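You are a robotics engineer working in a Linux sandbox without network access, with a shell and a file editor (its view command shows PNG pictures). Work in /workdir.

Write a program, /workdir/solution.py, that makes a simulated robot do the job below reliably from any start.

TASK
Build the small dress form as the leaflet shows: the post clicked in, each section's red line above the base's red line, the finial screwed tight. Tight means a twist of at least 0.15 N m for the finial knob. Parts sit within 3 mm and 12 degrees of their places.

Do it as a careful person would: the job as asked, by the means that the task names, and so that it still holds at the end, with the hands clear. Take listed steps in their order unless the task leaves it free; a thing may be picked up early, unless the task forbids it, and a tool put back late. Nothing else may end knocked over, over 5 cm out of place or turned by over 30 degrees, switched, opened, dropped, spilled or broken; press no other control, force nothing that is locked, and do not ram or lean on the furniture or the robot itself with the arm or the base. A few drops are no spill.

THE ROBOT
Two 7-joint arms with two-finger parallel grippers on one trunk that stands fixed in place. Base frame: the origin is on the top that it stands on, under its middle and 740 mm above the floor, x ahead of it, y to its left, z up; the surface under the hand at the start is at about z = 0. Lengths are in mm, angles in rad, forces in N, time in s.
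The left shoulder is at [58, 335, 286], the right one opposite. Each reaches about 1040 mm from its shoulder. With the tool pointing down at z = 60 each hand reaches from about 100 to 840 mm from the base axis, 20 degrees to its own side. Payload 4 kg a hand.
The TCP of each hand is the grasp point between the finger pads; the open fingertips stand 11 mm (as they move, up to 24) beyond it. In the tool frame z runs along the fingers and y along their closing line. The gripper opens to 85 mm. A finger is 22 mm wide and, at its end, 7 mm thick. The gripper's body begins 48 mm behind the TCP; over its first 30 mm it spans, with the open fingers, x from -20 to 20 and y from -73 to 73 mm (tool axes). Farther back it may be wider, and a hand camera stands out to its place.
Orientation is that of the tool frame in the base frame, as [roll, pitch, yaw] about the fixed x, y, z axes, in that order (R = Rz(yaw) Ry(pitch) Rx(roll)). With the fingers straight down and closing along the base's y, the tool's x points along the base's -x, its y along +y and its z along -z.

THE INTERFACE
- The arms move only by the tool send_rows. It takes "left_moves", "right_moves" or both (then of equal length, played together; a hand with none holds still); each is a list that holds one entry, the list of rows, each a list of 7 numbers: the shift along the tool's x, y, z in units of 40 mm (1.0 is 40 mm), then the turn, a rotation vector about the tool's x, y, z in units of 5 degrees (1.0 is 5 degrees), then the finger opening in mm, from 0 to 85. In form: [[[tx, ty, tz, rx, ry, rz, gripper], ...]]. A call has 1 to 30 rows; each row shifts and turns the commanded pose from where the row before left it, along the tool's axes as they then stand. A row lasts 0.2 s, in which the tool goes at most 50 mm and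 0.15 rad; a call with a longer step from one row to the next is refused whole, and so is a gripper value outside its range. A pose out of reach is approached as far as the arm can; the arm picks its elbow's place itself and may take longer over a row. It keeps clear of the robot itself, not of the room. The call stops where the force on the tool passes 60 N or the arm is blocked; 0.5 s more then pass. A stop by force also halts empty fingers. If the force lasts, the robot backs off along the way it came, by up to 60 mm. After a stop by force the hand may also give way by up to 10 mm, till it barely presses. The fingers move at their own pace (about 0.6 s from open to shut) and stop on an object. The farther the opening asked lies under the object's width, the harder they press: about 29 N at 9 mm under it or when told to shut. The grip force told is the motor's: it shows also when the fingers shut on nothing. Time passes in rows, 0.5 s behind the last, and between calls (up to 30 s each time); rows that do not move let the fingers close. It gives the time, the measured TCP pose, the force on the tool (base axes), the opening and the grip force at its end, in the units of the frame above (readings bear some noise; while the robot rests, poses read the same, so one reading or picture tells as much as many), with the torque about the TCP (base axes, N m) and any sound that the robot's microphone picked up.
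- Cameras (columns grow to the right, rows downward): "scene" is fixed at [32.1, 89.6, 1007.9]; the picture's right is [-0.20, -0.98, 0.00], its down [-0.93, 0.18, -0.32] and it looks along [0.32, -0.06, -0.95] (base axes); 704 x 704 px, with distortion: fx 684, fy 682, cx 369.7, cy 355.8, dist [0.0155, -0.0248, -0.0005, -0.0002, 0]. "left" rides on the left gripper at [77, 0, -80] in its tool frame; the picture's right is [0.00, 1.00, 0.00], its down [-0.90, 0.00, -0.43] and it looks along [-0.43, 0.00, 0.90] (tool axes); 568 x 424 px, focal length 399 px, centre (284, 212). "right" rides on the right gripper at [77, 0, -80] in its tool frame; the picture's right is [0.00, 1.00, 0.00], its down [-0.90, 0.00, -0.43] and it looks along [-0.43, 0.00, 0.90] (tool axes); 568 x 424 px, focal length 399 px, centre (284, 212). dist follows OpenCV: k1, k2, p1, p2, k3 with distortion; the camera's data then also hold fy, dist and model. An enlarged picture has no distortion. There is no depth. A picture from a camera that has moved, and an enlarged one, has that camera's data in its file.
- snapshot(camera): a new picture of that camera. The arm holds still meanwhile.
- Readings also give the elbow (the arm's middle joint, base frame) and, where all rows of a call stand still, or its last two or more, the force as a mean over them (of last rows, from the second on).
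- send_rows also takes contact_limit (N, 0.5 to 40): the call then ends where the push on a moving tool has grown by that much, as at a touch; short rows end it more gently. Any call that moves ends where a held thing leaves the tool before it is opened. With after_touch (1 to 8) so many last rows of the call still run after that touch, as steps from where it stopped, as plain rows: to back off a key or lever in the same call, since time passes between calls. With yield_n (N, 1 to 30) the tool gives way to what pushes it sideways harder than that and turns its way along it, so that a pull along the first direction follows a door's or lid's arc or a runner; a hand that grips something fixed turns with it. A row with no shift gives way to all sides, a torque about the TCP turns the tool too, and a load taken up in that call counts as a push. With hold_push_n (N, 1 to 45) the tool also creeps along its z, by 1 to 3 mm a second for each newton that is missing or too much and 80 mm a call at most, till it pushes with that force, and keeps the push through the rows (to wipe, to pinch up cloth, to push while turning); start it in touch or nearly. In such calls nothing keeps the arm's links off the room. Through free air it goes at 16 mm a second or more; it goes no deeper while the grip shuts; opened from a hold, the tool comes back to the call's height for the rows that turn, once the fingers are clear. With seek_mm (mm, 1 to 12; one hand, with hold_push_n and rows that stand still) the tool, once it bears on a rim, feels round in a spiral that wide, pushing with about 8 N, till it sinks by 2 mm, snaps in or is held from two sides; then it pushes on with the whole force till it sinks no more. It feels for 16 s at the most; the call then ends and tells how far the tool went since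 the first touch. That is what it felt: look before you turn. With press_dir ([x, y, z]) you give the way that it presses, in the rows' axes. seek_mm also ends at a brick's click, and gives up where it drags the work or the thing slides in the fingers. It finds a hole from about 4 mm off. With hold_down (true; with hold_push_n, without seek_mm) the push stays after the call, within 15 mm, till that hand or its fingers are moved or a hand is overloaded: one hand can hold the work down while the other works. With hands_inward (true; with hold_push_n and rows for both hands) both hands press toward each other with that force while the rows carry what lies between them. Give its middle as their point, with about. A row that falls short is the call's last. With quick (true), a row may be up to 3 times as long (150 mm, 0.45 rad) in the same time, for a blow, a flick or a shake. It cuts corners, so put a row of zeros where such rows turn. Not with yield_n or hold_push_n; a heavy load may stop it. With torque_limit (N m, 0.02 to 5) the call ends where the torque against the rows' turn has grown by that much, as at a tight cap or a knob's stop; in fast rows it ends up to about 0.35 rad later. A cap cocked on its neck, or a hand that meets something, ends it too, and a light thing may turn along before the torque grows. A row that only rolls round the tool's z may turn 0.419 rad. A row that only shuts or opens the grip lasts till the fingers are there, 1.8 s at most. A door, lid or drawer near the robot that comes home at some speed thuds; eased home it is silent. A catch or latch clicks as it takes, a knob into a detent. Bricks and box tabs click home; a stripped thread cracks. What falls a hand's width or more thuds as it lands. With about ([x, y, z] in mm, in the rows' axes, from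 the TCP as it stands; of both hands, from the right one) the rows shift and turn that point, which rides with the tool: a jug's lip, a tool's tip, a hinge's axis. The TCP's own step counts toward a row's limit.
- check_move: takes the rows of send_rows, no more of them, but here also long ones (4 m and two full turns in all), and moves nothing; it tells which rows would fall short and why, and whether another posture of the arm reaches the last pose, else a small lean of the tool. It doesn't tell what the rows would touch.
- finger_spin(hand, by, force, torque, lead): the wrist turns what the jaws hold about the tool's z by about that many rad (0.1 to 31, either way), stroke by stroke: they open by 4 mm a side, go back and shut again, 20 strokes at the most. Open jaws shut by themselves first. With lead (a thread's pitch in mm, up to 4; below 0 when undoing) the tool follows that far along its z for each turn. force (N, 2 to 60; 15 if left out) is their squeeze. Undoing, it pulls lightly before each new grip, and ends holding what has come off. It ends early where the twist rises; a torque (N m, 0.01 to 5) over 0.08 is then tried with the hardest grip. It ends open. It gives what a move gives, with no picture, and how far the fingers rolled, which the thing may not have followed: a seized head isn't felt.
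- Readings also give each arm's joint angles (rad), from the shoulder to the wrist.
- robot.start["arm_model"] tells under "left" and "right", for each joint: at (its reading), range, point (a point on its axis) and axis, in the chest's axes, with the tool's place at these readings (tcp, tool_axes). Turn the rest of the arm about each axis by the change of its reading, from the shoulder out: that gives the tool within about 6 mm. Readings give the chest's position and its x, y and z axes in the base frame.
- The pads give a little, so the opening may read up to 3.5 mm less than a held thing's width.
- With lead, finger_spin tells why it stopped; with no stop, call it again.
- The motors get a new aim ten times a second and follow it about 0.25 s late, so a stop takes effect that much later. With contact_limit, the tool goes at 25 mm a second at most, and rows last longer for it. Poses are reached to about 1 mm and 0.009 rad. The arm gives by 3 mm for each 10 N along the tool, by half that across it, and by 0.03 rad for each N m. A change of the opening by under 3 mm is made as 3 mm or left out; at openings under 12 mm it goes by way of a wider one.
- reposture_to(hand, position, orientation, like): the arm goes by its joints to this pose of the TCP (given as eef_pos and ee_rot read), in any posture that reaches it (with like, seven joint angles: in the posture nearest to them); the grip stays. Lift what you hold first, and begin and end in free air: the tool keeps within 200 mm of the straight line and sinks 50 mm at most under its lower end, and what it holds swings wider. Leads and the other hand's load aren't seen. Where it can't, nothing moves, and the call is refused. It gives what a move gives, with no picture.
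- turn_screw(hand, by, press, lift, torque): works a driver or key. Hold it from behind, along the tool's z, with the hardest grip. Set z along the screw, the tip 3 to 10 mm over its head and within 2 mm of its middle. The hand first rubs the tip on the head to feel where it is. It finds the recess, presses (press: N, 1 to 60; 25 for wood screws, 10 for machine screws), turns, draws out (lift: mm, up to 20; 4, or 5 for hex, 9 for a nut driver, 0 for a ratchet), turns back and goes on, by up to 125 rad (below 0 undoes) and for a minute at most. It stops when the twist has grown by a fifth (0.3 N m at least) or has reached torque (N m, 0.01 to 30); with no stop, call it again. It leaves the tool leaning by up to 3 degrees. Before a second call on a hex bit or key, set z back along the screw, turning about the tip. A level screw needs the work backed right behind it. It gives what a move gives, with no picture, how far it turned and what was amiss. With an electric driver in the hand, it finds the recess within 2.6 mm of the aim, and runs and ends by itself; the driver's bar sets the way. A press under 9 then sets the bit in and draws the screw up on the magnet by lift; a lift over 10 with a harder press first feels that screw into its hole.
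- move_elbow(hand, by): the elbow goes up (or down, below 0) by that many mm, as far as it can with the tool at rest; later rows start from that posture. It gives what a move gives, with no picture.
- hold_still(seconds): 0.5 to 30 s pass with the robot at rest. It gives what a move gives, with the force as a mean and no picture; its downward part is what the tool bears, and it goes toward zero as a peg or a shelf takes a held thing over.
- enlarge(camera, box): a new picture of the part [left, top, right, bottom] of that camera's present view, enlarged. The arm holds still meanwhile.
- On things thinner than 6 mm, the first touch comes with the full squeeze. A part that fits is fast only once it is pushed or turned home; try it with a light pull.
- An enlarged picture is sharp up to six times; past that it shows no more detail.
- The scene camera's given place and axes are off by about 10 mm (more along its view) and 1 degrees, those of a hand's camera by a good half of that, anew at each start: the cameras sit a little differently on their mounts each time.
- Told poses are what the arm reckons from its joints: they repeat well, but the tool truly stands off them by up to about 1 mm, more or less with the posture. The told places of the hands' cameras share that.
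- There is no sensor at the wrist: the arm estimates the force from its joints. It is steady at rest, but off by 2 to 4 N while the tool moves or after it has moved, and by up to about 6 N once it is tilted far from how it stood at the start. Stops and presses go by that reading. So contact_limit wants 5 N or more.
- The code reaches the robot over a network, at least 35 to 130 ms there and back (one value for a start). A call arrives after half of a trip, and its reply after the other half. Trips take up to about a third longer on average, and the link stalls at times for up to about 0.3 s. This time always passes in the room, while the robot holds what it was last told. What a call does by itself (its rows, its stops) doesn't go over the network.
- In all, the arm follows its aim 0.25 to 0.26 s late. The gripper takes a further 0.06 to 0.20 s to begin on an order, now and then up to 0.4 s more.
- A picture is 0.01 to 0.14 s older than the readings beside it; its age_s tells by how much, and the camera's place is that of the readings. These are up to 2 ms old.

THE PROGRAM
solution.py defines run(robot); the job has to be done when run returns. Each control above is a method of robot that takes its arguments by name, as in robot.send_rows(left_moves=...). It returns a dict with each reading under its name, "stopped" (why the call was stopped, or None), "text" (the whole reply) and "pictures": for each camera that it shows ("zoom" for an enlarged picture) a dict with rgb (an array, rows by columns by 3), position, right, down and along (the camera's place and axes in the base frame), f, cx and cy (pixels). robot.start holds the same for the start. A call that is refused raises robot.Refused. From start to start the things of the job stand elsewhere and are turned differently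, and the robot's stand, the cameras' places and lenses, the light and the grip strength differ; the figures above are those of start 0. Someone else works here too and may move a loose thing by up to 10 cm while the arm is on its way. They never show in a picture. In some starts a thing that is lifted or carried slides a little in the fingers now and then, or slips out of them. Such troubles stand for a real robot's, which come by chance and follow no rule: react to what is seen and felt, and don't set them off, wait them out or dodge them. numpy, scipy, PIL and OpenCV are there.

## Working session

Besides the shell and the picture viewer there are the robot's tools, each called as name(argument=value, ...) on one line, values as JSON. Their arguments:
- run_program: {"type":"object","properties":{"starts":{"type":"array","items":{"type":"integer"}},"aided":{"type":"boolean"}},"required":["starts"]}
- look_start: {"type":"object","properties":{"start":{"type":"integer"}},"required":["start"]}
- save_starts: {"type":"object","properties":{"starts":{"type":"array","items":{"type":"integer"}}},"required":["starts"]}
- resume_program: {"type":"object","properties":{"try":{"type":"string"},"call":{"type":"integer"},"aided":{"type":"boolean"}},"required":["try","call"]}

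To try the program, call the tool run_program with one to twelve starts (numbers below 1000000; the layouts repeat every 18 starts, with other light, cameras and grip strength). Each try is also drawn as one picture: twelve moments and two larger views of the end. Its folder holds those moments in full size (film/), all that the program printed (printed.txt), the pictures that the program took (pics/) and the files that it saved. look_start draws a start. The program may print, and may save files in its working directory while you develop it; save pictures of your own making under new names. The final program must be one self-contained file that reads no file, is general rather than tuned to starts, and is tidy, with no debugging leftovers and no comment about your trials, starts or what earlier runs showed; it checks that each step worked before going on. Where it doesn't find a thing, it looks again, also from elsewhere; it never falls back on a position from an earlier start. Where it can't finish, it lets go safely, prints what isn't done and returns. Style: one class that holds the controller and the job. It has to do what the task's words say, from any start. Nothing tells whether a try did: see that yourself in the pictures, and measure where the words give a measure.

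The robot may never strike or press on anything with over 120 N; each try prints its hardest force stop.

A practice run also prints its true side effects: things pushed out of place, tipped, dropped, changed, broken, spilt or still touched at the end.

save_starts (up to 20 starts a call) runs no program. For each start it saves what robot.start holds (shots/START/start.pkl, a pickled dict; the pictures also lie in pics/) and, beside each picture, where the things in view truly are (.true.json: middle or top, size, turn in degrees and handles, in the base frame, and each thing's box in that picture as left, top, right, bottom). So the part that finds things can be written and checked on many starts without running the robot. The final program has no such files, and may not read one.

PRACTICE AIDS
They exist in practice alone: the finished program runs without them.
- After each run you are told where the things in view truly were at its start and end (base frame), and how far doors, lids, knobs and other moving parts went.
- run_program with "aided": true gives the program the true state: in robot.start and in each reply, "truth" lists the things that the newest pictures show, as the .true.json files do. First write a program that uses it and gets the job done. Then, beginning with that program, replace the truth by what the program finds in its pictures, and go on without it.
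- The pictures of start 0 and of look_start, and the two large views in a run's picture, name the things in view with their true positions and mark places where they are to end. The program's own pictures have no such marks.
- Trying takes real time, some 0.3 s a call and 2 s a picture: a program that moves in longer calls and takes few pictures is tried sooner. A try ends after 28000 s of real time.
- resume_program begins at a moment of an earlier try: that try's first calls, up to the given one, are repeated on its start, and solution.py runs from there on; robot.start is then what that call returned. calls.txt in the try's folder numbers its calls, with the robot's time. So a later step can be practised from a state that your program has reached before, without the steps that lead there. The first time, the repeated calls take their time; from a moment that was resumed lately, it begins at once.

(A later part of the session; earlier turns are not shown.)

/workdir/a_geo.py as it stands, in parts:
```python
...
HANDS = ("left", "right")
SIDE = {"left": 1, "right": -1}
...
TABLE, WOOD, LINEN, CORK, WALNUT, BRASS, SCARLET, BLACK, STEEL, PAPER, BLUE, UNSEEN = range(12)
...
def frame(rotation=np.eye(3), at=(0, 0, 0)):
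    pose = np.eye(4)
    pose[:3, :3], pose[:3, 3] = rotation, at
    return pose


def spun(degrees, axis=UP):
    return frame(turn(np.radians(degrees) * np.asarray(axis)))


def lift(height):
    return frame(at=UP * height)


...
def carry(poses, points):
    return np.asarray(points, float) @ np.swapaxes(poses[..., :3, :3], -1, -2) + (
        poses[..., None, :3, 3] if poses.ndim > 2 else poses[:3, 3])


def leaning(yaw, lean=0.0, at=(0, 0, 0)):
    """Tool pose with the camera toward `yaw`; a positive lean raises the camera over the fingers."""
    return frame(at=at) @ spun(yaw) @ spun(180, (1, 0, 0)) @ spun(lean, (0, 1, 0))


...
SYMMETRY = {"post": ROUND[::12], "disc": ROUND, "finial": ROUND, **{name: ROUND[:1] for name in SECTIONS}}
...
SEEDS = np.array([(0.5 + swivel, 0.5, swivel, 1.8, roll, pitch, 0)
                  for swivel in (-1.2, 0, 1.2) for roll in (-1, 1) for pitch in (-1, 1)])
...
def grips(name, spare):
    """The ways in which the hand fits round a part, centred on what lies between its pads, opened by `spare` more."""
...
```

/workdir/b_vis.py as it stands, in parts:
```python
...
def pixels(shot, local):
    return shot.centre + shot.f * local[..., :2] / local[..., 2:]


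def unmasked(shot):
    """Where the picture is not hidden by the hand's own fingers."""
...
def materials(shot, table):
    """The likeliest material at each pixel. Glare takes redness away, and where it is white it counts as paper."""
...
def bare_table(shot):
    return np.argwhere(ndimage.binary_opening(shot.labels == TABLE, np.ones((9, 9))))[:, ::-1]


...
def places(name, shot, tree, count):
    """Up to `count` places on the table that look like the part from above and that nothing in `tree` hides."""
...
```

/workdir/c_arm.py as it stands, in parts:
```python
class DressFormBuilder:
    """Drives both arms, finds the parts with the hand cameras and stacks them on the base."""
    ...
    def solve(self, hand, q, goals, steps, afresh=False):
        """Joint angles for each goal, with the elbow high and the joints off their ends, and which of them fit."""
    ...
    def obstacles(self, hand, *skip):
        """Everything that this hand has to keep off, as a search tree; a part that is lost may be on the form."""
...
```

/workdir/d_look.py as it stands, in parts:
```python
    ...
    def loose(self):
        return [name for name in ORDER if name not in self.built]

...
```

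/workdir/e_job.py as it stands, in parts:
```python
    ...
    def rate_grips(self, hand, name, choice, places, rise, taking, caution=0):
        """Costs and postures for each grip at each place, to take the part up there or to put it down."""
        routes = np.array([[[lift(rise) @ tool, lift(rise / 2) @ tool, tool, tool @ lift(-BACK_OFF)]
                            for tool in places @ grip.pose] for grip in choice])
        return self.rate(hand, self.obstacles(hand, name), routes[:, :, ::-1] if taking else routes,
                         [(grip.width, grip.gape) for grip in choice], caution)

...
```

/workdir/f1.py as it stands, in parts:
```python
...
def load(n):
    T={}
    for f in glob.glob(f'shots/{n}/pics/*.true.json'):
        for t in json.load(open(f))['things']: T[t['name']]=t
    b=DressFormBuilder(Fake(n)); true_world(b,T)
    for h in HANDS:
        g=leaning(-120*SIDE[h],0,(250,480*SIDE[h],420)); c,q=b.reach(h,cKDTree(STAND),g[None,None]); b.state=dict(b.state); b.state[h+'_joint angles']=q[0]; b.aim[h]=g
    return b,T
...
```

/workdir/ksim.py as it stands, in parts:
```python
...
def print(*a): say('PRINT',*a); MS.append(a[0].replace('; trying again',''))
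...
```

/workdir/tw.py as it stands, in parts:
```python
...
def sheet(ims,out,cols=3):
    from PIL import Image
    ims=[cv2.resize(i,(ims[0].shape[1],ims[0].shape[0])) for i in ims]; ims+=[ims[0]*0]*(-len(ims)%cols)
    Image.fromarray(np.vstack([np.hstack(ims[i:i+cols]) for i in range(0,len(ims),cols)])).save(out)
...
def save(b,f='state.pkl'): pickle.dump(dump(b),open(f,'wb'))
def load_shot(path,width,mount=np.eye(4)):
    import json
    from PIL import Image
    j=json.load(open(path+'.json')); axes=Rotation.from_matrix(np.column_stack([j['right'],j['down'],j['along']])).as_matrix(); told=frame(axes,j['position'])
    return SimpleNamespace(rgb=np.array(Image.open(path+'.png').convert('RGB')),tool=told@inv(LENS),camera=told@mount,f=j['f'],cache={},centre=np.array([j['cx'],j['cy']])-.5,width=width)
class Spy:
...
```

```bash
cd /workdir && n=$(grep -n "install finial" runs/070_start96/trace.txt | head -1 | cut -d: -f1); tail -n +$n runs/070_start96/trace.txt | cut -c1-200 | head -120
```

```text
[530 t1091] install finial
  plan left y0 L65 [-17.   0.  29.] w 26.7 45 [ 348. -228.   26.] tilt 0.0 yaw -15.0
[532 t1097] take left finial . . 60
    fit 64 approach finial 2 0.85 [ 1.14  2.13 -1.11 -0.26  1.27  0.  ] [ 290.1 -326.8   21.9] tilt 94.4 yaw -91.2
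    fit 65 approach finial 4 0.86 [ 0.38  0.03 -0.29 -0.01 -0.05  0.  ] [ 290.2 -326.8   21.8] tilt 95.0 yaw -88.6
    jaws 0 26.8 37.8
    fit 66 check_hold finial 1 0.94 [1.29 0.37 0.56 0.06 3.89 0.  ] [ 289.6 -327.6   80.3] tilt 98.8 yaw -73.1
[549 t1149] bring . 60
    carry len 129 chord 107 z [96. 98.] max 111 joints 6.5
     ! 560 1164.3 send_rows ['stopped in row 4 (left hand): the held thing left the tool; the commanded pose is now the measured one']
PRINT finial: it slipped out of the fingers; trying again
[560 t1164] recover finial
    fit 67 recover base 2 0.76 [-0.36  0.8   0.56 -0.   -0.01 -0.07] [370.2  59.   14.6] tilt 0.0 yaw -98.1
[568 t1183] locate finial
   -> locate False
[570 t1188] search ['finial'] [ 355. -224.   79.]
[570 t1188] survey [ 355. -224.] 0 ['finial']
    rec finial 2 0.8 [ 443.  -608.7    8.6] tilt 95.4 yaw 52.7
   -> survey ['finial']
   -> search True
  no plan
  no plan
[580 t1208] shove finial
    jaws 0 0.0 30.8
    way right 12 1 5 0.3
PRINT finial: no hand can grip it where it lies; trying again
[589 t1265] recover finial
    fit 68 recover base 2 0.72 [-1.11  0.09  0.43 -0.01 -0.   -0.33] [370.4  60.1  14.4] tilt 0.0 yaw -98.5
[598 t1287] locate finial
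   -> locate False
[602 t1300] search ['finial'] [ 457. -619.   10.]
[602 t1300] survey [ 420. -420.] 0 ['finial']
   -> survey []
[606 t1309] survey [ 420. -420.] 90.0 ['finial']
   -> survey []
[611 t1318] survey (400, -330) 0 ['finial']
   -> survey []
[616 t1328] survey (300, -520) 0 ['finial']
   -> survey []
[619 t1332] survey (260, -380) 60 ['finial']
   -> survey []
[622 t1336] survey (310, -240) 0 ['finial']
   -> survey []
[626 t1346] survey (140, -160) 120 ['finial']
   -> survey []
[630 t1353] survey (270, -60) 90 ['finial']
   -> survey []
[633 t1356] survey (270, 60) -90 ['finial']
   -> survey []
[639 t1366] survey (140, 160) -120 ['finial']
   -> survey []
[644 t1377] survey (310, 240) 0 ['finial']
   -> survey []
[648 t1386] survey (400, 330) 0 ['finial']
   -> survey []
[651 t1390] survey (260, 380) -60 ['finial']
   -> survey []
[655 t1397] survey (300, 520) 0 ['finial']
   -> survey []
   -> search False
PRINT finial: it is nowhere to be seen; trying again
[658 t1402] recover finial
    fit 69 recover base 2 0.69 [ 0.44  0.24  0.68 -0.01 -0.01 -0.25] [370.6  59.6  14.7] tilt 0.0 yaw -98.7
[667 t1425] locate finial
   -> locate False
[669 t1431] search ['finial'] [ 457. -619.   10.]
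[669 t1431] survey [ 420. -420.] 0 ['finial']
   -> survey []
[672 t1434] survey [ 420. -420.] 90.0 ['finial']
   -> survey []
[676 t1442] survey (400, -330) 0 ['finial']
   -> survey []
[681 t1452] survey (300, -520) 0 ['finial']
   -> survey []
[684 t1456] survey (260, -380) 60 ['finial']
   -> survey []
[687 t1460] survey (310, -240) 0 ['finial']
    rec finial 2 0.79 [ 402.6 -615.2   10.2] tilt 93.5 yaw 130.8
   -> survey ['finial']
   -> search True
  no plan
  no plan
[699 t1486] shove finial
    jaws 0 0.0 31.2
    way right 10 0 5 0.5
     ! 708 1544.4 send_rows ['stopped in row 18 (right hand): contact']
PRINT finial: no hand can grip it where it lies; trying again
[711 t1548] recover finial
    fit 70 recover base 2 0.77 [ 0.04  0.07  0.63 -0.01 -0.01 -0.12] [370.7  59.6  14.6] tilt 0.0 yaw -98.8
[720 t1569] locate finial
   -> locate False
[723 t1581] search ['finial'] [ 415. -604.   15.]
[723 t1581] survey [ 415. -420.] 0 ['finial']
    way right 12 0 5 0.2
   -> survey []
[731 t1600] survey [ 415. -420.] 90.0 ['finial']
   -> survey []
[736 t1609] survey (400, -330) 0 ['finial']
   -> survey []
[741 t1619] survey (300, -520) 0 ['finial']
   -> survey []
[744 t1624] survey (260, -380) 60 ['finial']
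   -> survey []
[747 t1628] survey (310, -240) 0 ['finial']
   -> survey []
[751 t1638] survey (140, -160) 120 ['finial']
   -> survey []
[755 t1645] survey (270, -60) 90 ['finial']
   -> survey []
[758 t1648] survey (270, 60) -90 ['finial']
   -> survey []
[764 t1659] survey (140, 160) -120 ['finial']
   -> survey []
[767 t1663] survey (310, 240) 0 ['finial']
   -> survey []
[771 t1672] survey (400, 330) 0 ['finial']
   -> survey []
[774 t1676] survey (260, 380) -60 ['finial']
   -> survey []
[778 t1683] survey (300, 520) 0 ['finial']
```

```bash
cd /workdir && cat off.sh f65.py f66.py; cat b_vis.py | sed -n '/^def materials/,$p'
```

```text
export OMP_NUM_THREADS=1 OPENBLAS_NUM_THREADS=1; cat a_geo.py b_vis.py c_arm.py d_look.py e_job.py tw.py "$1" > off_$$.py && shift && python3 off_$$.py "$@"; rm -f off_$$.py
class R:
    Refused=Exception
    start=pickle.load(open('/workdir/shots/8/start.pkl','rb'))
def setup(f):
    b=DressFormBuilder(Spy(R)); vars(b).update(pickle.load(open('/workdir/runs/'+f,'rb'))); b.held=None
    for h in HANDS:
        g=leaning(0,0,(250,470*SIDE[h],430)); q,f=b.solve(h,SEEDS,np.repeat(g[None],len(SEEDS),0),25,True)
        b.state={**b.state,h+'_joint angles':q[f][0].tolist()}; b.aim[h]=g
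    return b
class R:
    Refused=Exception
    start=pickle.load(open('/workdir/shots/8/start.pkl','rb'))
def setup(f):
    b=DressFormBuilder(Spy(R)); vars(b).update(pickle.load(open('/workdir/runs/'+f,'rb'))); b.held=None
    for h in HANDS:
        g=leaning(0,0,(250,470*SIDE[h],430)); q,f=b.solve(h,SEEDS,np.repeat(g[None],len(SEEDS),0),25,True)
        b.state={**b.state,h+'_joint angles':q[f][0].tolist()}; b.aim[h]=g
    return b

import sys
b=setup('064_start176/state.pkl'); N='finial'; b.current=N
def shove_ok(b,name):
    got=[]
    b.jaws=lambda *a:0
    def tr(hand,goals,cost,q):
        i=np.unravel_index(cost.argmin(),cost.shape)[0]; got.append((hand,int(np.isfinite(cost).any(1).sum()),round(float(cost.min()),1),desc(goals[i])))
    b.travel=tr; t0=time.process_time(); b.shove(name); return got,round(time.process_time()-t0,1)
def grip_ok(b,name):
    return [[(h,[desc(ch[i].pose) for i in np.flatnonzero(np.isfinite(b.rate_grips(h,name,ch,b.poses[name]@SYMMETRY[name],60,True)[0].min((1,2))))][:3]) for h in HANDS] for ch in (grips(name,18),grips(name,9))]
if len(sys.argv)<2:
    print([(desc(g.pose),round(g.width,1)) for g in grips(N,18) if g.width>30])
    print(pd(N,b.poses[N]),grip_ok(b,N),shove_ok(b,N))
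    t0=time.process_time(); leg=b.plan(N,grips(N,18),[]); print(leg and (leg[0],desc(grips(N,18)[leg[1]].pose),pd(N,leg[2])),time.process_time()-t0)
    b=setup('062_start129/state.pkl'); b.extent=np.array([615,757.]); b.current=N; b.poses[N]=pickle.load(open('runs/059_start129/state.pkl','rb'))['poses'][N]
    print(pd(N,b.poses[N]),grip_ok(b,N),shove_ok(b,N))
    for f in ('064_start170','059_start134'):
        b=setup(f+'/state_post.pkl'); b.current='post'; leg=b.plan('post',grips('post',18),[]); print(f,leg[0],desc(grips('post',18)[leg[1]].pose),leg[2] is None)
else:
  for name in ('finial','disc'):
    b.current=name; b.poses.pop('finial',None)
    L,S=layings(name)[:2]; L=L[np.unique(S,return_index=True)[1]]; L=L[:1] if name=='disc' else L[[0,1,4,13,16,19]]
    for ang in (-100,-50,0,50,100):
        out=[]
        for l in L:
            d=spun(ang)[:3,0]; c=np.array([60,-330,0.]); p=frame(at=c+d*70)@spun(ang)@l
            for _ in range(3): p=frame(at=d*(46.2-norm((carry(p,SHAPES[name].skin)-c)[:,:2],axis=1).min()))@p
            b.poses[name]=p; g=grip_ok(b,name); ok=any(x for s in g for _,x in s)
            out.append(f"{np.degrees(np.arccos(l[2,2].clip(-1,1))):.0f}/{np.degrees(np.arctan2(l[1,2],l[0,2])):.0f}{'+' if ok else ' shove '+str(shove_ok(b,name)[0][0][1])}")
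        print(name,ang,' | '.join(out),flush=True)
def materials(shot, table):
    """The likeliest material at each pixel. Glare takes redness away, and where it is white it counts as paper."""
    colours, glare = hues(shot.rgb) - table, cv2.blur(shot.rgb, (3, 3)) > 249
    for brightness in (0.3, 1):
        gaps = (colours[..., None, :] - PALETTE[:, :3]) / PALETTE[:, 3:]
        gaps[glare[..., :1] & (gaps[..., 0] < 0), 0] = 0
        labels = (np.log1p(gaps ** 2 @ [1, 1, brightness] / 6) * 4.5 + 0.4 * np.log(PALETTE[:, 3:]).sum(1)).argmin(-1)
        labels[glare[..., 1]] = PAPER
        ground = labels <= WOOD
        if ground.mean() > 0.1:
            colours[..., 2] -= np.median((colours[..., 2] - PALETTE[labels, 2])[ground])
    return cv2.medianBlur(labels.astype(np.uint8), 3)


def labels_at(shot, points):
    last = np.array(shot.labels.shape[::-1]) - 1
    uv = pixels(shot, carry(inv(shot.camera), points)).round().clip(0, last).astype(int)
    return shot.labels[uv[..., 1], uv[..., 0]]


@functools.cache
def rests(name):
    """Every way in which a part can lie, as poses with its middle at the origin, and how high that middle then is."""
    shape = SHAPES[name]
    rolls = np.array([spun(angle, (1, 0, 0)) @ frame(at=-shape.middle) for angle in range(0, 360, 2)])
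    heights = -carry(rolls, shape.skin)[..., 2].min(1)
    steady = (heights == ndimage.minimum_filter1d(heights, 17, mode="wrap")) & (heights < 50)
    steady[{"base": 1, "disc": 46, "post": 91, "finial": 91}.get(name, 180):] = False
    yaws = np.array([spun(angle) for angle in range(0, 360, 4 if name == "post" else 15)])
    return (yaws @ rolls[steady, None]).reshape(-1, 4, 4), np.repeat(heights[steady], len(yaws))


@functools.cache
def layings(name):
    """Poses in which to let go of a part on level ground, the state that each leaves it in, and how unsure that is.

    A section may also be let go at a tilt, to tip onto its foot or roll onto its side; last comes which poses are such.
    """
    (turns, heights), found = rests(name), []
    for rest in turns[heights < 1.5 * heights.min()][::90 if name == "post" else 24]:
        upright = rest[2, 2] > 0.99
        tilts = ([spun(angle, (1, 0, 0)) for angle in (-38, -30, 30, 38)] if upright else
                 [spun(angle) for angle in (-70, -55, 55, 70) if rest[2, 2] > -0.9])
        for yaw in ROUND[::24 if upright and name not in SECTIONS else 2]:
            state = found[-1][1] + 1 if found else 0
            found += [(yaw @ rest @ turned, state, 1.0 - upright, False) for turned in SYMMETRY[name]]
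            found += [(yaw @ rest @ tilt, state, 9 - 2 * np.trace(tilt), True) for tilt in tilts if name in SECTIONS]
    poses, states, risks, tilted = map(np.array, zip(*found))
    poses[:, :3, 3] -= carry(poses, [SHAPES[name].middle])[:, 0]
    poses[:, 2, 3] -= carry(poses, SHAPES[name].skin)[..., 2].min(1)
    return poses, states, risks, tilted


@functools.cache
def patches(name, count):
    """About `count` samples of a part's surface: places, normals, and what each material found there is worth."""
    shape = SHAPES[name]
    telling = shape.paint == (BRASS if name == "post" else SCARLET)
    keep = np.random.default_rng(0).random(len(shape.skin)) < count / len(shape.skin) * np.where(telling, 3, 1)
    worth = np.full((keep.sum(), UNSEEN + 1), -1.0)
    worth[:, [*set(shape.paint), PAPER, UNSEEN, *(LINEN, CORK) * (name == "base")]] = 0
    worth[np.arange(keep.sum()), shape.paint[keep]] = 1
    return shape.skin[keep], shape.outward[keep], worth * len(shape.skin) / count


def likeness(name, poses, shots, count=400):
    """For each pose: how much of the part's visible surface has the right colour less the wrong, and how much shows."""
    points, normals, worth = patches(name, count)
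    gain, shown = np.zeros((2, len(poses)))
    for shot in shots:
        eyes = carry(inv(poses), [shot.camera[:3, 3]])[:, 0]
        facing = np.maximum(unit(eyes - SHAPES[name].middle) @ normals.T, 0)
        found = labels_at(shot, carry(poses, points))
        gain += (facing * worth[np.arange(len(points)), found]).sum(1)
        shown += (facing * (found != UNSEEN)).sum(1) * worth.max()
    return gain, shown


def coloured(name, pose, shots):
    """Whether the pictures show a part's colours where it is taken to be; of the shiny post only the collar counts."""
    if name == "post":
        collar = carry(pose, SHAPES[name].skin[SHAPES[name].paint == BRASS])
        return any((labels_at(shot, collar) == BRASS).mean() > 0.3 for shot in shots)
    (gain,), (shown,) = likeness(name, pose[None], shots, 1500)
    return gain > 0.2 * shown


def rays(shot, uv, height):
    """Where the lines of sight through these pixels cross a level plane."""
    sight = np.column_stack([(uv - shot.centre) / shot.f, np.ones(len(uv))]) @ shot.camera[:3, :3].T
    return shot.camera[:3, 3] + sight * ((height - shot.camera[2, 3]) / np.minimum(sight[:, 2], -1e-3))[:, None]


def bare_table(shot):
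    return np.argwhere(ndimage.binary_opening(shot.labels == TABLE, np.ones((9, 9))))[:, ::-1]


def table_extent(shots):
    """How far ahead and to the right the pictures show the table to go, less a margin."""
    points = [rays(shot, bare_table(shot), 0)[:, :2] * (1, -1) for shot in shots]
    return np.max([(0, 0), *(np.percentile(some, 99.8, 0) - 15 for some in points if len(some) > 2000)], 0)


def table_top(shot):
    """The part of a picture that lies within the table's edges."""
    mask, bare = np.zeros(shot.labels.shape, np.uint8), bare_table(shot)
    if len(bare):
        cv2.fillConvexPoly(mask, cv2.convexHull(bare.astype(np.int32)), 1)
    return ndimage.maximum_filter(mask, 15) > 0


def in_sight(spots, shot, tree, margin):
    """Whether the line from the camera to each spot passes everything in `tree` by the margin."""
    return tree.query(np.linspace(spots, shot.camera[:3, 3], 40), distance_upper_bound=margin)[0].min(0) >= margin


def places(name, shot, tree, count):
    """Up to `count` places on the table that look like the part from above and that nothing in `tree` hides."""
    shape, (turns, heights) = SHAPES[name], rests(name)
    scale = shot.f / shot.camera[2, 3]
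    window, pitch, share = {"base": (2, 12, 0.3), "post": (0.7, 6, 0.5)}.get(name, (0.7, 6, 0.7))
    size, stride = int(window * shape.radii.max() * scale) + 1, int(pitch * scale) + 1
    dense = ndimage.uniform_filter(np.isin(shot.labels, shape.paint).astype(float), size)[::stride, ::stride]
    uv = np.argwhere((dense > share) & table_top(shot)[::stride, ::stride])[:, ::-1] * stride
    spots = rays(shot, uv, 20)
    keep = in_sight(spots, shot, tree, 16)
    uv, spots, found = uv[keep], spots[keep], []
    if keep.any():
        poses = np.repeat(turns[:, None], len(uv), 1)
        poses[..., :3, 3] += [rays(shot, uv, height + 6) for height in heights]
        gain, shown = np.array([likeness(name, row, [shot], 120) for row in poses]).transpose(1, 0, 2)
        gain = (gain * (gain > 0.3 * shown)).max(0)
        while gain.max() > 0 and len(found) < count:
            found.append(spots[gain.argmax()])
            gain[norm(spots - found[-1], axis=1) < 1.3 * shape.span] = 0
    return found


def climb(name, pose, shots):
    """Shifts and turns a guess at a part's pose until its colours agree best with the pictures."""
    shape, rng = SHAPES[name], np.random.default_rng(0)
    tilt = 0.7 * (name != "base") / shape.span
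    for size in (5, 5, 4, 3, 2.5, 2, 1.5, 1):
        steps = rng.normal(size=(80, 6)) * size * [1, 1, 1, tilt, tilt, 1 / shape.span]
        middle = frame(at=carry(pose, shape.middle))
        gain = likeness(name, np.array([middle @ twist(step) @ inv(middle) @ pose for step in steps]), shots)[0]
        pose = middle @ twist(steps[np.argsort(-gain)[:6]].mean(0)) @ inv(middle) @ pose
    return pose


def proposals(name, place, shots, turns, count):
    """Poses near a place, turned in the ways given and unlike each other, whose colours agree with the pictures."""
    grid = np.array(list(itertools.product(range(-12, 13, 4), range(-12, 13, 4), [6]))) + place * [1, 1, 0]
    poses = np.repeat(turns[:, None], len(grid), 1)
    poses[..., :3, 3] += grid - carry(turns, SHAPES[name].skin)[..., 2].min(1)[:, None, None] * UP
    tries = np.array([row[likeness(name, row, shots, 120)[0].argmax()] for row in poses])
    chosen = []
    for pose in tries[np.argsort(-likeness(name, tries, shots, 1500)[0])]:
        if len(chosen) < count and all(np.trace(pose[:3, :3].T @ other[:3, :3]) < 2 for other in chosen):
            chosen.append(pose)
    return [climb(name, pose, shots) for pose in chosen]


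def rivals(name, pose, shots):
    """Poses that are easily taken for this one."""
    if name == "base":
        turned = pose @ np.array([spun(angle) for angle in range(0, 360, 3)])
        return [turned[likeness(name, turned, shots, 6000)[0].argmax()]]
    if name == "post":
        slid = np.array([lift(up) @ pose @ way @ lift(along) for way in (np.eye(4), lift(223) @ spun(180, (1, 0, 0)))
                         for up in range(-24, 25, 4) for along in range(-40, 41, 4)])
        return slid[np.argsort(-likeness(name, slid, shots, 1500)[0])[:8]]
    return [pose @ spun(180)]


def recognise(name, place, shots, covers, tumbled):
    """The best score and pose of a part near a place: colours propose ways in which it may lie, and edges decide.

    A part that has tumbled may lean on something, so that it can be turned any way.
    """
    def settle(pose):
        swing = {"base": (2, 2, 8), "post": (8, 8, 0.3)}.get(name, (8, 8, 8))
        pose = fit(name, pose, shots, (5, 5, 5, *swing), (8, 5, 3, 2), covers)[0]
        scores = [fit(name, pose, [shot], (2, 2, 2, 0.7, 0.7, 0.7), (2, 1.5), covers, 0.3)[1] for shot in shots]
        return np.mean([score for score in scores if score] or 0) * coloured(name, pose, shots), pose

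    def better(best, poses):
        return max([best, *map(settle, poses)], key=lambda result: result[0])

    turns, count = rests(name)[0], 3
    if tumbled and name not in ("base", "post"):
        turns = [frame(rotation) for rotation in Rotation.random(900, 0).as_matrix()] @ frame(at=-SHAPES[name].middle)
        count = 6
    best = better((-1, None), proposals(name, place, shots, turns, count))
    best = better(best, rivals(name, best[1], shots))
    return better(best, [best[1] @ spun(90)] * (name == "post"))


def bedded(name, pose):
    """A pose as seen from afar, corrected so that the part rests on the table or a board if it nearly does."""
    lowest = carry(pose, SHAPES[name].skin)[:, 2].min()
    sunk = BOARD * (lowest > BOARD / 2) - lowest
    return lift(sunk * (abs(sunk) < 4 and name != "post")) @ pose
```

View /workdir/runs/070_start96/film.png

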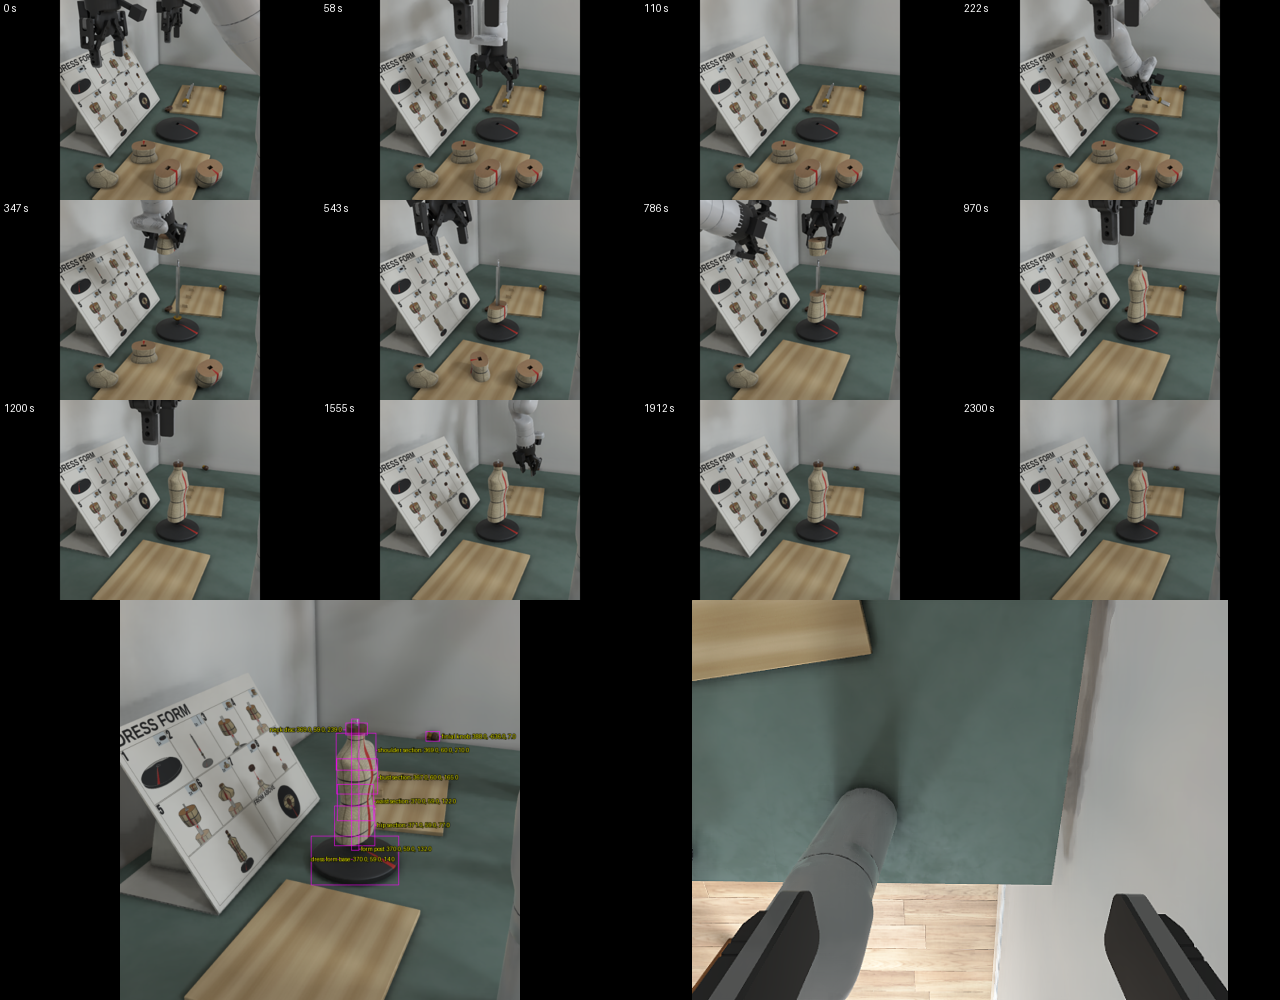

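```bash
cd /workdir && cat > f70.py <<'E'
import glob
for d in sorted(glob.glob('/workdir/runs/070_start*')):
    s=pickle.load(open(d+'/state.pkl','rb')); s0=pickle.load(open(d+'/state_post.pkl','rb')); print(d[-8:],s0['extent'],s['extent'])
E
sh off.sh f70.py; ls runs/070_start96/pics | grep png | sort -n | awk -F_ '$1>625 && $1<800' | tr '\n' ' '; sed -n '570,590p;687,712p' runs/070_start96/calls.txt | tr '\n' ';'
```

```text
start100 [712.14 753.64] [714.79 753.64]
start101 [659.81 705.15] [663.66 705.91]
start102 [664.17 703.02] [664.17 703.02]
start103 [616.96 657.4 ] [616.96 657.4 ]
start104 [711.62 801.92] [711.62 803.2 ]
_start93 [617.35 756.4 ] [617.35 756.46]
_start94 [657.48 701.57] [666.1  704.95]
_start95 [616.69 705.5 ] [616.69 706.23]
_start96 [709.26 606.71] [717.52 607.98]
_start97 [661.53 656.06] [662.17 656.06]
_start98 [614.48 609.53] [614.48 609.53]
_start99 [713.14 699.37] [713.14 699.37]
630_right.png 631_zoom.png 635_right.png 636_zoom.png 652_zoom.png 656_zoom.png 664_right.png 669_right.png 674_right.png 678_right.png 681_right.png 685_right.png 689_right.png 692_right.png 698_left.png 703_left.png 707_left.png 710_left.png 714_left.png 718_left.png 724_zoom.png 727_zoom.png 732_right.png 736_right.png 741_right.png 744_right.png 747_right.png 751_right.png 752_zoom.png 757_right.png 758_zoom.png 778_zoom.png 782_zoom.png 793_right.png 798_right.png 570 1191.4 s reposture_to;571 1193.9 s reposture_to;572 1195.1 s send_rows;573 1195.1 s snapshot;574 1195.7 s enlarge;575 1199.7 s reposture_to;576 1203.8 s reposture_to;577 1203.9 s snapshot;578 1204.4 s enlarge;579 1207.5 s reposture_to;580 1239.2 s send_rows;581 1242.9 s reposture_to;582 1245.3 s reposture_to;583 1248.8 s reposture_to;584 1252.3 s reposture_to;585 1255.5 s reposture_to;586 1259.0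 s send_rows;587 1263.2 s send_rows;588 1265.0 s send_rows;589 1266.2 s send_rows;590 1268.0 s send_rows;687 1464.2 s reposture_to;688 1468.5 s reposture_to;689 1469.3 s send_rows;690 1469.4 s snapshot;691 1469.9 s enlarge;692 1474.2 s reposture_to;693 1476.3 s reposture_to;694 1480.1 s reposture_to;695 1480.2 s snapshot;696 1480.7 s enlarge;697 1484.2 s reposture_to;698 1486.0 s reposture_to;699 1517.6 s send_rows;700 1520.7 s reposture_to;701 1523.4 s reposture_to;702 1526.1 s reposture_to;703 1529.3 s reposture_to;704 1532.5 s reposture_to;705 1536.6 s reposture_to;706 1540.0 s send_rows;707 1544.4 s send_rows;708 1545.3 s send_rows;709 1546.5 s send_rows;710 1548.3 s send_rows;711 1549.5 s send_rows;712 1551.3 s send_rows;
```

```bash
cd /workdir && python3 - <<'P'
from PIL import Image, ImageDraw
names='630_right 631_zoom 636_zoom 752_zoom 758_zoom 793_right 798_right 674_right 678_right'.split()
W,H=426,318
im=Image.new('RGB',(W*3,H*3))
for i,n in enumerate(names):
    t=Image.open(f'runs/070_start96/pics/{n}.png').convert('RGB').resize((W,H)); ImageDraw.Draw(t).text((3,3),n,fill=(255,255,0))
    im.paste(t,(W*(i%3),H*(i//3)))
im.save('v/w96.png')
P
```

```text
(no output)
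```

View /workdir/v/w96.png

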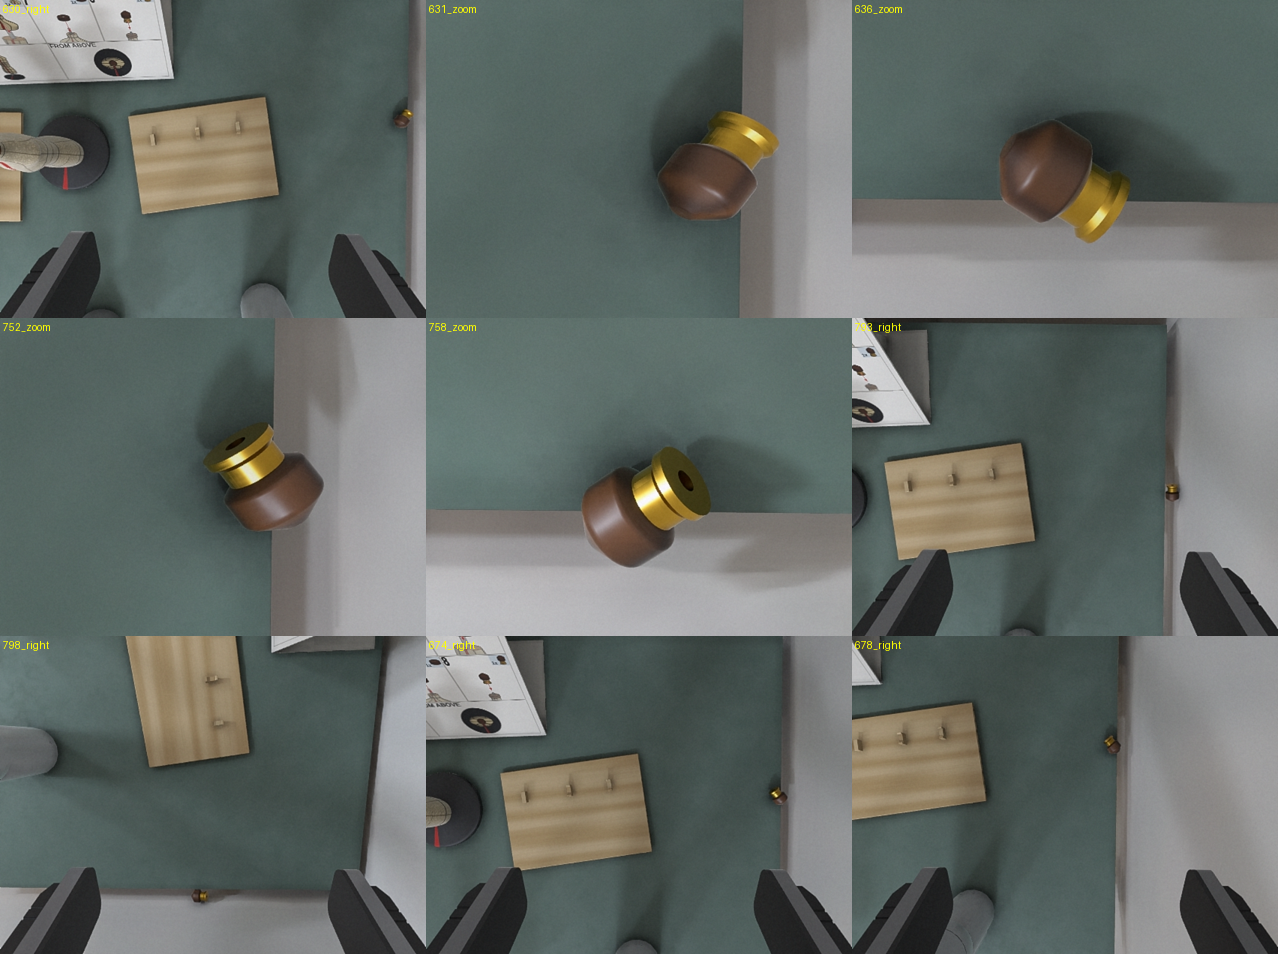

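```bash
cd /workdir && cat p5.py sub.py; cat > f71.py <<'E'
class R:
    Refused=Exception
    start=pickle.load(open('/workdir/shots/6/start.pkl','rb'))
def setup(f):
    b=DressFormBuilder(Spy(R)); vars(b).update(pickle.load(open('/workdir/runs/'+f,'rb'))); b.held=None
    for h in HANDS:
        g=leaning(0,0,(250,470*SIDE[h],430)); q,f=b.solve(h,SEEDS,np.repeat(g[None],len(SEEDS),0),25,True)
        b.state={**b.state,h+'_joint angles':q[f][0].tolist()}; b.aim[h]=g
    return b
import sys
def grip_ok(b,name):
    for sp in (18,9):
        ch=grips(name,sp); n=int(np.isfinite(b.rate_grips('right',name,ch,b.poses[name]@SYMMETRY[name],60,True)[0].min((1,2))).sum())
        if n: return f'{n}'+"'"*(sp==9)
    return '-'
b=setup('070_start96/state.pkl'); N='finial'; b.current=N; b.extent=np.array([725,float(sys.argv[1])])
def lying(y,z,az,tilt=97): return frame(at=(400,y,z))@spun(az)@spun(tilt,(0,1,0))@lift(-17)
for y,z in ((-590,13),(-610,13),(-620,13),(-636,7)):
    out=[]
    for az in (range(0,360,30) if z>10 else (0,180)):
        b.poses[N]=lying(y,z,az,85 if z>10 else 90); out.append(f'{az}:{grip_ok(b,N)}')
    print('wall',sys.argv[1],'finial y',y,' '.join(out),flush=True)
del b.poses[N]; N='disc'; b.current=N; b.built.remove(N); out=[]
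for y in (-590,-610,-620):
    b.poses[N]=frame(at=(400,y,0)); out.append(f'{y}:{grip_ok(b,N)}')
print('wall',sys.argv[1],'disc',out)
E
nproc; for w in 608 623 633; do sh off.sh f71.py $w > o71_$w.txt 2>&1 & done; wait; cat o71_*.txt
```

```text
def unwall(b):
    far=b.room[(b.room[:,2]>500)&(b.room[:,1]>0),0].max(); side=b.room[(b.room[:,2]>500)&(b.room[:,0]<100),1][0]
    b.room=b.room[(np.abs(b.room[:,0]-far)>1e-6)&(np.abs(b.room[:,1]-side)>1e-6)]
def stage(b,ang,yaw):
    N='finial'; c=np.array([60,-330,0.]); d=spun(ang)[:3,0]
    ends=[g for g in grips(N,18) if g.width>30]
    c0=b.rate_grips('right',N,ends,b.poses[N]@SYMMETRY[N],60,True)[0].min((1,2)); say('ends',c0)
    lie=frame(at=c+d*63+UP*13.4)@spun(ang+yaw)@spun(90,(0,1,0))@lift(-21)
    b.take('right',N,ends[int(np.argmin(c0))],lie,60); b.hoist(60); b.check_hold()
    goals=[lift(1.5)@lie@S@inv(b.held.pose) for S in SYMMETRY[N]]; goals=[g for g in goals if .6<-g[:3,2]@d<.8 and g[2,2]<0]
    g=goals[0]; b.opening['right']=0.0
    cost,q=b.rate_poses('right',[g@lift(-70)]); say('go',b.travel('right',[g@lift(-70)],cost,q))
    b.glide('right',frame(at=d*25)@g,6); b.glide('right',frame(at=-d*4)@g,3,contact_limit=8); say('at',norm((carry(b.carried(),UP*21)-c)[:2]),b.carried()[:3,3])
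    b.release(b.carried())
    b.park('right'); b.last_seen=b.poses.pop(N); b.search([N],b.last_seen[:3,3])
    for i in range(2):
        rr=norm((carry(b.poses[N],UP*21)-c)[:2]); say('STAGED r',rr,tru(b,N))
        if rr<62: break
        d2=unit((carry(b.poses[N],UP*21)-c)*[1,1,0]); t=leaning(np.degrees(np.arctan2(d2[1],d2[0]))+180,45,c+d2*(rr+30)+UP*13)@lift(-24)
        if t[:3,2]@d2>0: t=leaning(np.degrees(np.arctan2(d2[1],d2[0]))+180,-45,c+d2*(rr+30)+UP*13)@lift(-24)
        b.jaws('right',0); say('push',b.go_to_any('right',[t@lift(-70)])); b.glide('right',t,6); b.glide('right',frame(at=-d2*(rr+30-78))@t,1,contact_limit=6); b.glide('right',b.aim['right']@lift(-70),8)
        b.park('right'); b.last_seen=b.poses.pop(N); b.search([N],b.last_seen[:3,3])
def run(robot):
    import traceback
    r,b=boot(robot,129,'059_start129/state.pkl'); unwall(b)
    b.aim={h:b.reading(h) for h in HANDS}; b.opening={h:(85.0 if b.state[h+'_width']>40 else 0.0) for h in HANDS}
    t0=time.process_time(); N='finial'
    try:
        b.last_seen=b.poses.pop(N); b.busy='right'; b.search([N],b.last_seen[:3,3])
        b.advance(N,[])
        for ang,yaw in ((-70,-90),(-30,90)):
            stage(b,ang,yaw)
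            for i in range(3):
                b.shove(N); b.recover(N); rr=norm((carry(b.poses[N],UP*21)-(60,-330,0))[:2]); say('AFTER SHOVE',rr,tru(b,N))
                if rr>75: break
            if abs(b.poses[N][2,2])>.5: break
        b.install(N); say('DONE',b.built,b.extent)
        for h in HANDS: b.park(h)
    except Exception: say(traceback.format_exc())
    finally: say('END calls',r.n,'t',r.t,'cpu',round(time.process_time()-t0),b.built,AUD['min']); save(b); flush()
def sub(f,a,b):
    s=open(f).read(); assert s.count(a)==1,(f,a,s.count(a)); open(f,'w').write(s.replace(a,b))
2
wall 608 finial y -590 0:2 30:- 60:6 90:9 120:2' 150:2' 180:2 210:1' 240:3 270:5 300:1 330:2'
wall 608 finial y -610 0:- 30:- 60:- 90:- 120:- 150:- 180:- 210:- 240:- 270:1 300:- 330:-
wall 608 finial y -620 0:- 30:- 60:- 90:- 120:- 150:- 180:- 210:- 240:- 270:- 300:- 330:-
wall 608 finial y -636 0:- 180:-
wall 608 disc ['-590:2', '-610:1', '-620:-']
wall 623 finial y -590 0:2 30:2' 60:10 90:10 120:4 150:2 180:2 210:2 240:5 270:5 300:1 330:2
wall 623 finial y -610 0:2 30:- 60:4' 90:7 120:- 150:- 180:2 210:- 240:1 270:3 300:1 330:-
wall 623 finial y -620 0:2 30:- 60:- 90:- 120:- 150:- 180:2 210:- 240:- 270:1 300:- 330:-
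wall 623 finial y -636 0:- 180:-
wall 623 disc ['-590:4', '-610:2', '-620:1']
wall 633 finial y -590 0:2 30:6 60:12 90:12 120:8 150:2 180:2 210:6 240:7 270:6 300:5 330:3
wall 633 finial y -610 0:2 30:- 60:8 90:10 120:2 150:2 180:2 210:1 240:5 270:5 300:1 330:2
wall 633 finial y -620 0:2 30:- 60:4' 90:7 120:- 150:- 180:2 210:- 240:1 270:3 300:1 330:-
wall 633 finial y -636 0:- 180:-
wall 633 disc ['-590:4', '-610:2', '-620:2']
```

```bash
cd /workdir && cat > f72.py <<'E'
class R:
    Refused=Exception
    start=pickle.load(open('/workdir/shots/6/start.pkl','rb'))
b=DressFormBuilder(Spy(R)); vars(b).update(pickle.load(open('/workdir/runs/070_start96/state.pkl','rb'))); b.held=None
import glob
full=b.obstacles('right',*b.loose(),'base'); P=full.data; free=cKDTree(P[(P[:,:2]*(1,-1)<b.extent-.01).all(1)])
def top(size):
    def f(shot):
        mask, bare = np.zeros(shot.labels.shape, np.uint8), bare_table(shot)
        if len(bare): cv2.fillConvexPoly(mask, cv2.convexHull(bare.astype(np.int32)), 1)
        return ndimage.maximum_filter(mask, size) > 0
    return f
fs=sorted(glob.glob('/workdir/runs/070_start96/pics/*_right.png'),key=lambda f:int(f.split('/')[-1].split('_')[0]))
for f in [f for f in fs if 625<int(f.split('/')[-1].split('_')[0])<830]:
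    sh=load_shot(f[:-4],85,b.mounts['right']); sh.labels=np.where(unmasked(sh),materials(sh,b.table['right']),UNSEEN); sh.labels[[0,-1]]=sh.labels[:,[0,-1]]=UNSEEN
    out=[]
    for tree,size in ((full,15),(free,15),(free,25)):
        table_top=top(size); out.append([tuple(p[:2].round().astype(int).tolist()) for p in places('finial',sh,tree,2)])
    print(f.split('/')[-1],out)
E
sh off.sh f72.py
```

```text
630_right.png [[(445, -594)], [(445, -606)], [(445, -606)]]
635_right.png [[(451, -595)], [(444, -604)], [(444, -604)]]
664_right.png [[], [(408, -605)], [(408, -605)]]
669_right.png [[(401, -599)], [(401, -606)], [(401, -606)]]
674_right.png [[], [(404, -606)], [(404, -606)]]
678_right.png [[], [(405, -613)], [(405, -613)]]
681_right.png [[], [(397, -606)], [(397, -606)]]
685_right.png [[], [(401, -603)], [(401, -603)]]
689_right.png [[], [], []]
692_right.png [[], [], []]
732_right.png [[], [(405, -610)], [(405, -610)]]
736_right.png [[], [(402, -604)], [(402, -604)]]
741_right.png [[], [(405, -605)], [(405, -605)]]
744_right.png [[], [(405, -610)], [(405, -610)]]
747_right.png [[], [(402, -604)], [(402, -604)]]
751_right.png [[(402, -596)], [(402, -602)], [(402, -602)]]
757_right.png [[], [(401, -607)], [(401, -607)]]
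793_right.png [[], [(391, -627)], [(391, -633)]]
798_right.png [[], [(385, -625)], [(385, -625)]]
803_right.png [[], [], [(388, -627)]]
806_right.png [[], [], [(388, -633)]]
809_right.png [[], [(378, -630)], [(378, -630)]]
814_right.png [[], [], [(386, -624)]]
818_right.png [[], [], []]
821_right.png [[], [], []]
```

```bash
cd /workdir && cat > f73.py <<'E'
import glob
from PIL import Image
s=pickle.load(open('/workdir/runs/070_start96/state.pkl','rb'))
fs=sorted(glob.glob('/workdir/runs/070_start96/pics/*_right.png'),key=lambda f:int(f.split('/')[-1].split('_')[0]))
ims=[];seen=[]
for f in fs:
    sh=load_shot(f[:-4],85,s['mounts']['right'])
    L=carry(inv(sh.camera),[(750,-650,z) for z in (0,60,120)]); uv=pixels(sh,L)
    if (L[:,2]>0).all() and (uv[:2]>10).all() and (uv[:2]<(558,414)).all() and all(norm(sh.camera[:3,3]-c)>60 for c in seen):
        seen.append(sh.camera[:3,3]); print(f,sh.camera[:3,3].round(),uv.round().tolist())
        im=cv2.resize(sh.rgb,None,fx=5,fy=5,interpolation=cv2.INTER_CUBIC); im=np.clip((im.astype(float)-60)*2,0,255).astype(np.uint8)
        for (x,y),c in (((750,-650),(255,0,0)),((725,-625),(0,255,0)),((725,-650),(0,0,255))):
            for p in pixels(sh,carry(inv(sh.camera),[(x,y,z) for z in range(0,200,25)])): cv2.circle(im,tuple(int(v) for v in (p+.5)*5),3,c,-1)
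        c=((uv[0]+uv[1])/2*5).astype(int); im=np.pad(im,((300,300),(300,300),(0,0))); ims.append(np.ascontiguousarray(im[c[1]+60:c[1]+540,c[0]+60:c[0]+540]))
sheet(ims[:6],'v/corner.png',3)
E
sh off.sh f73.py
```

```text
/workdir/runs/070_start96/pics/635_right.png [ 446. -317.  403.] [[516.0, 242.0], [540.0, 274.0], [570.0, 314.0]]
/workdir/runs/070_start96/pics/669_right.png [ 420. -305.  602.] [[485.0, 351.0], [505.0, 373.0], [529.0, 399.0]]
```

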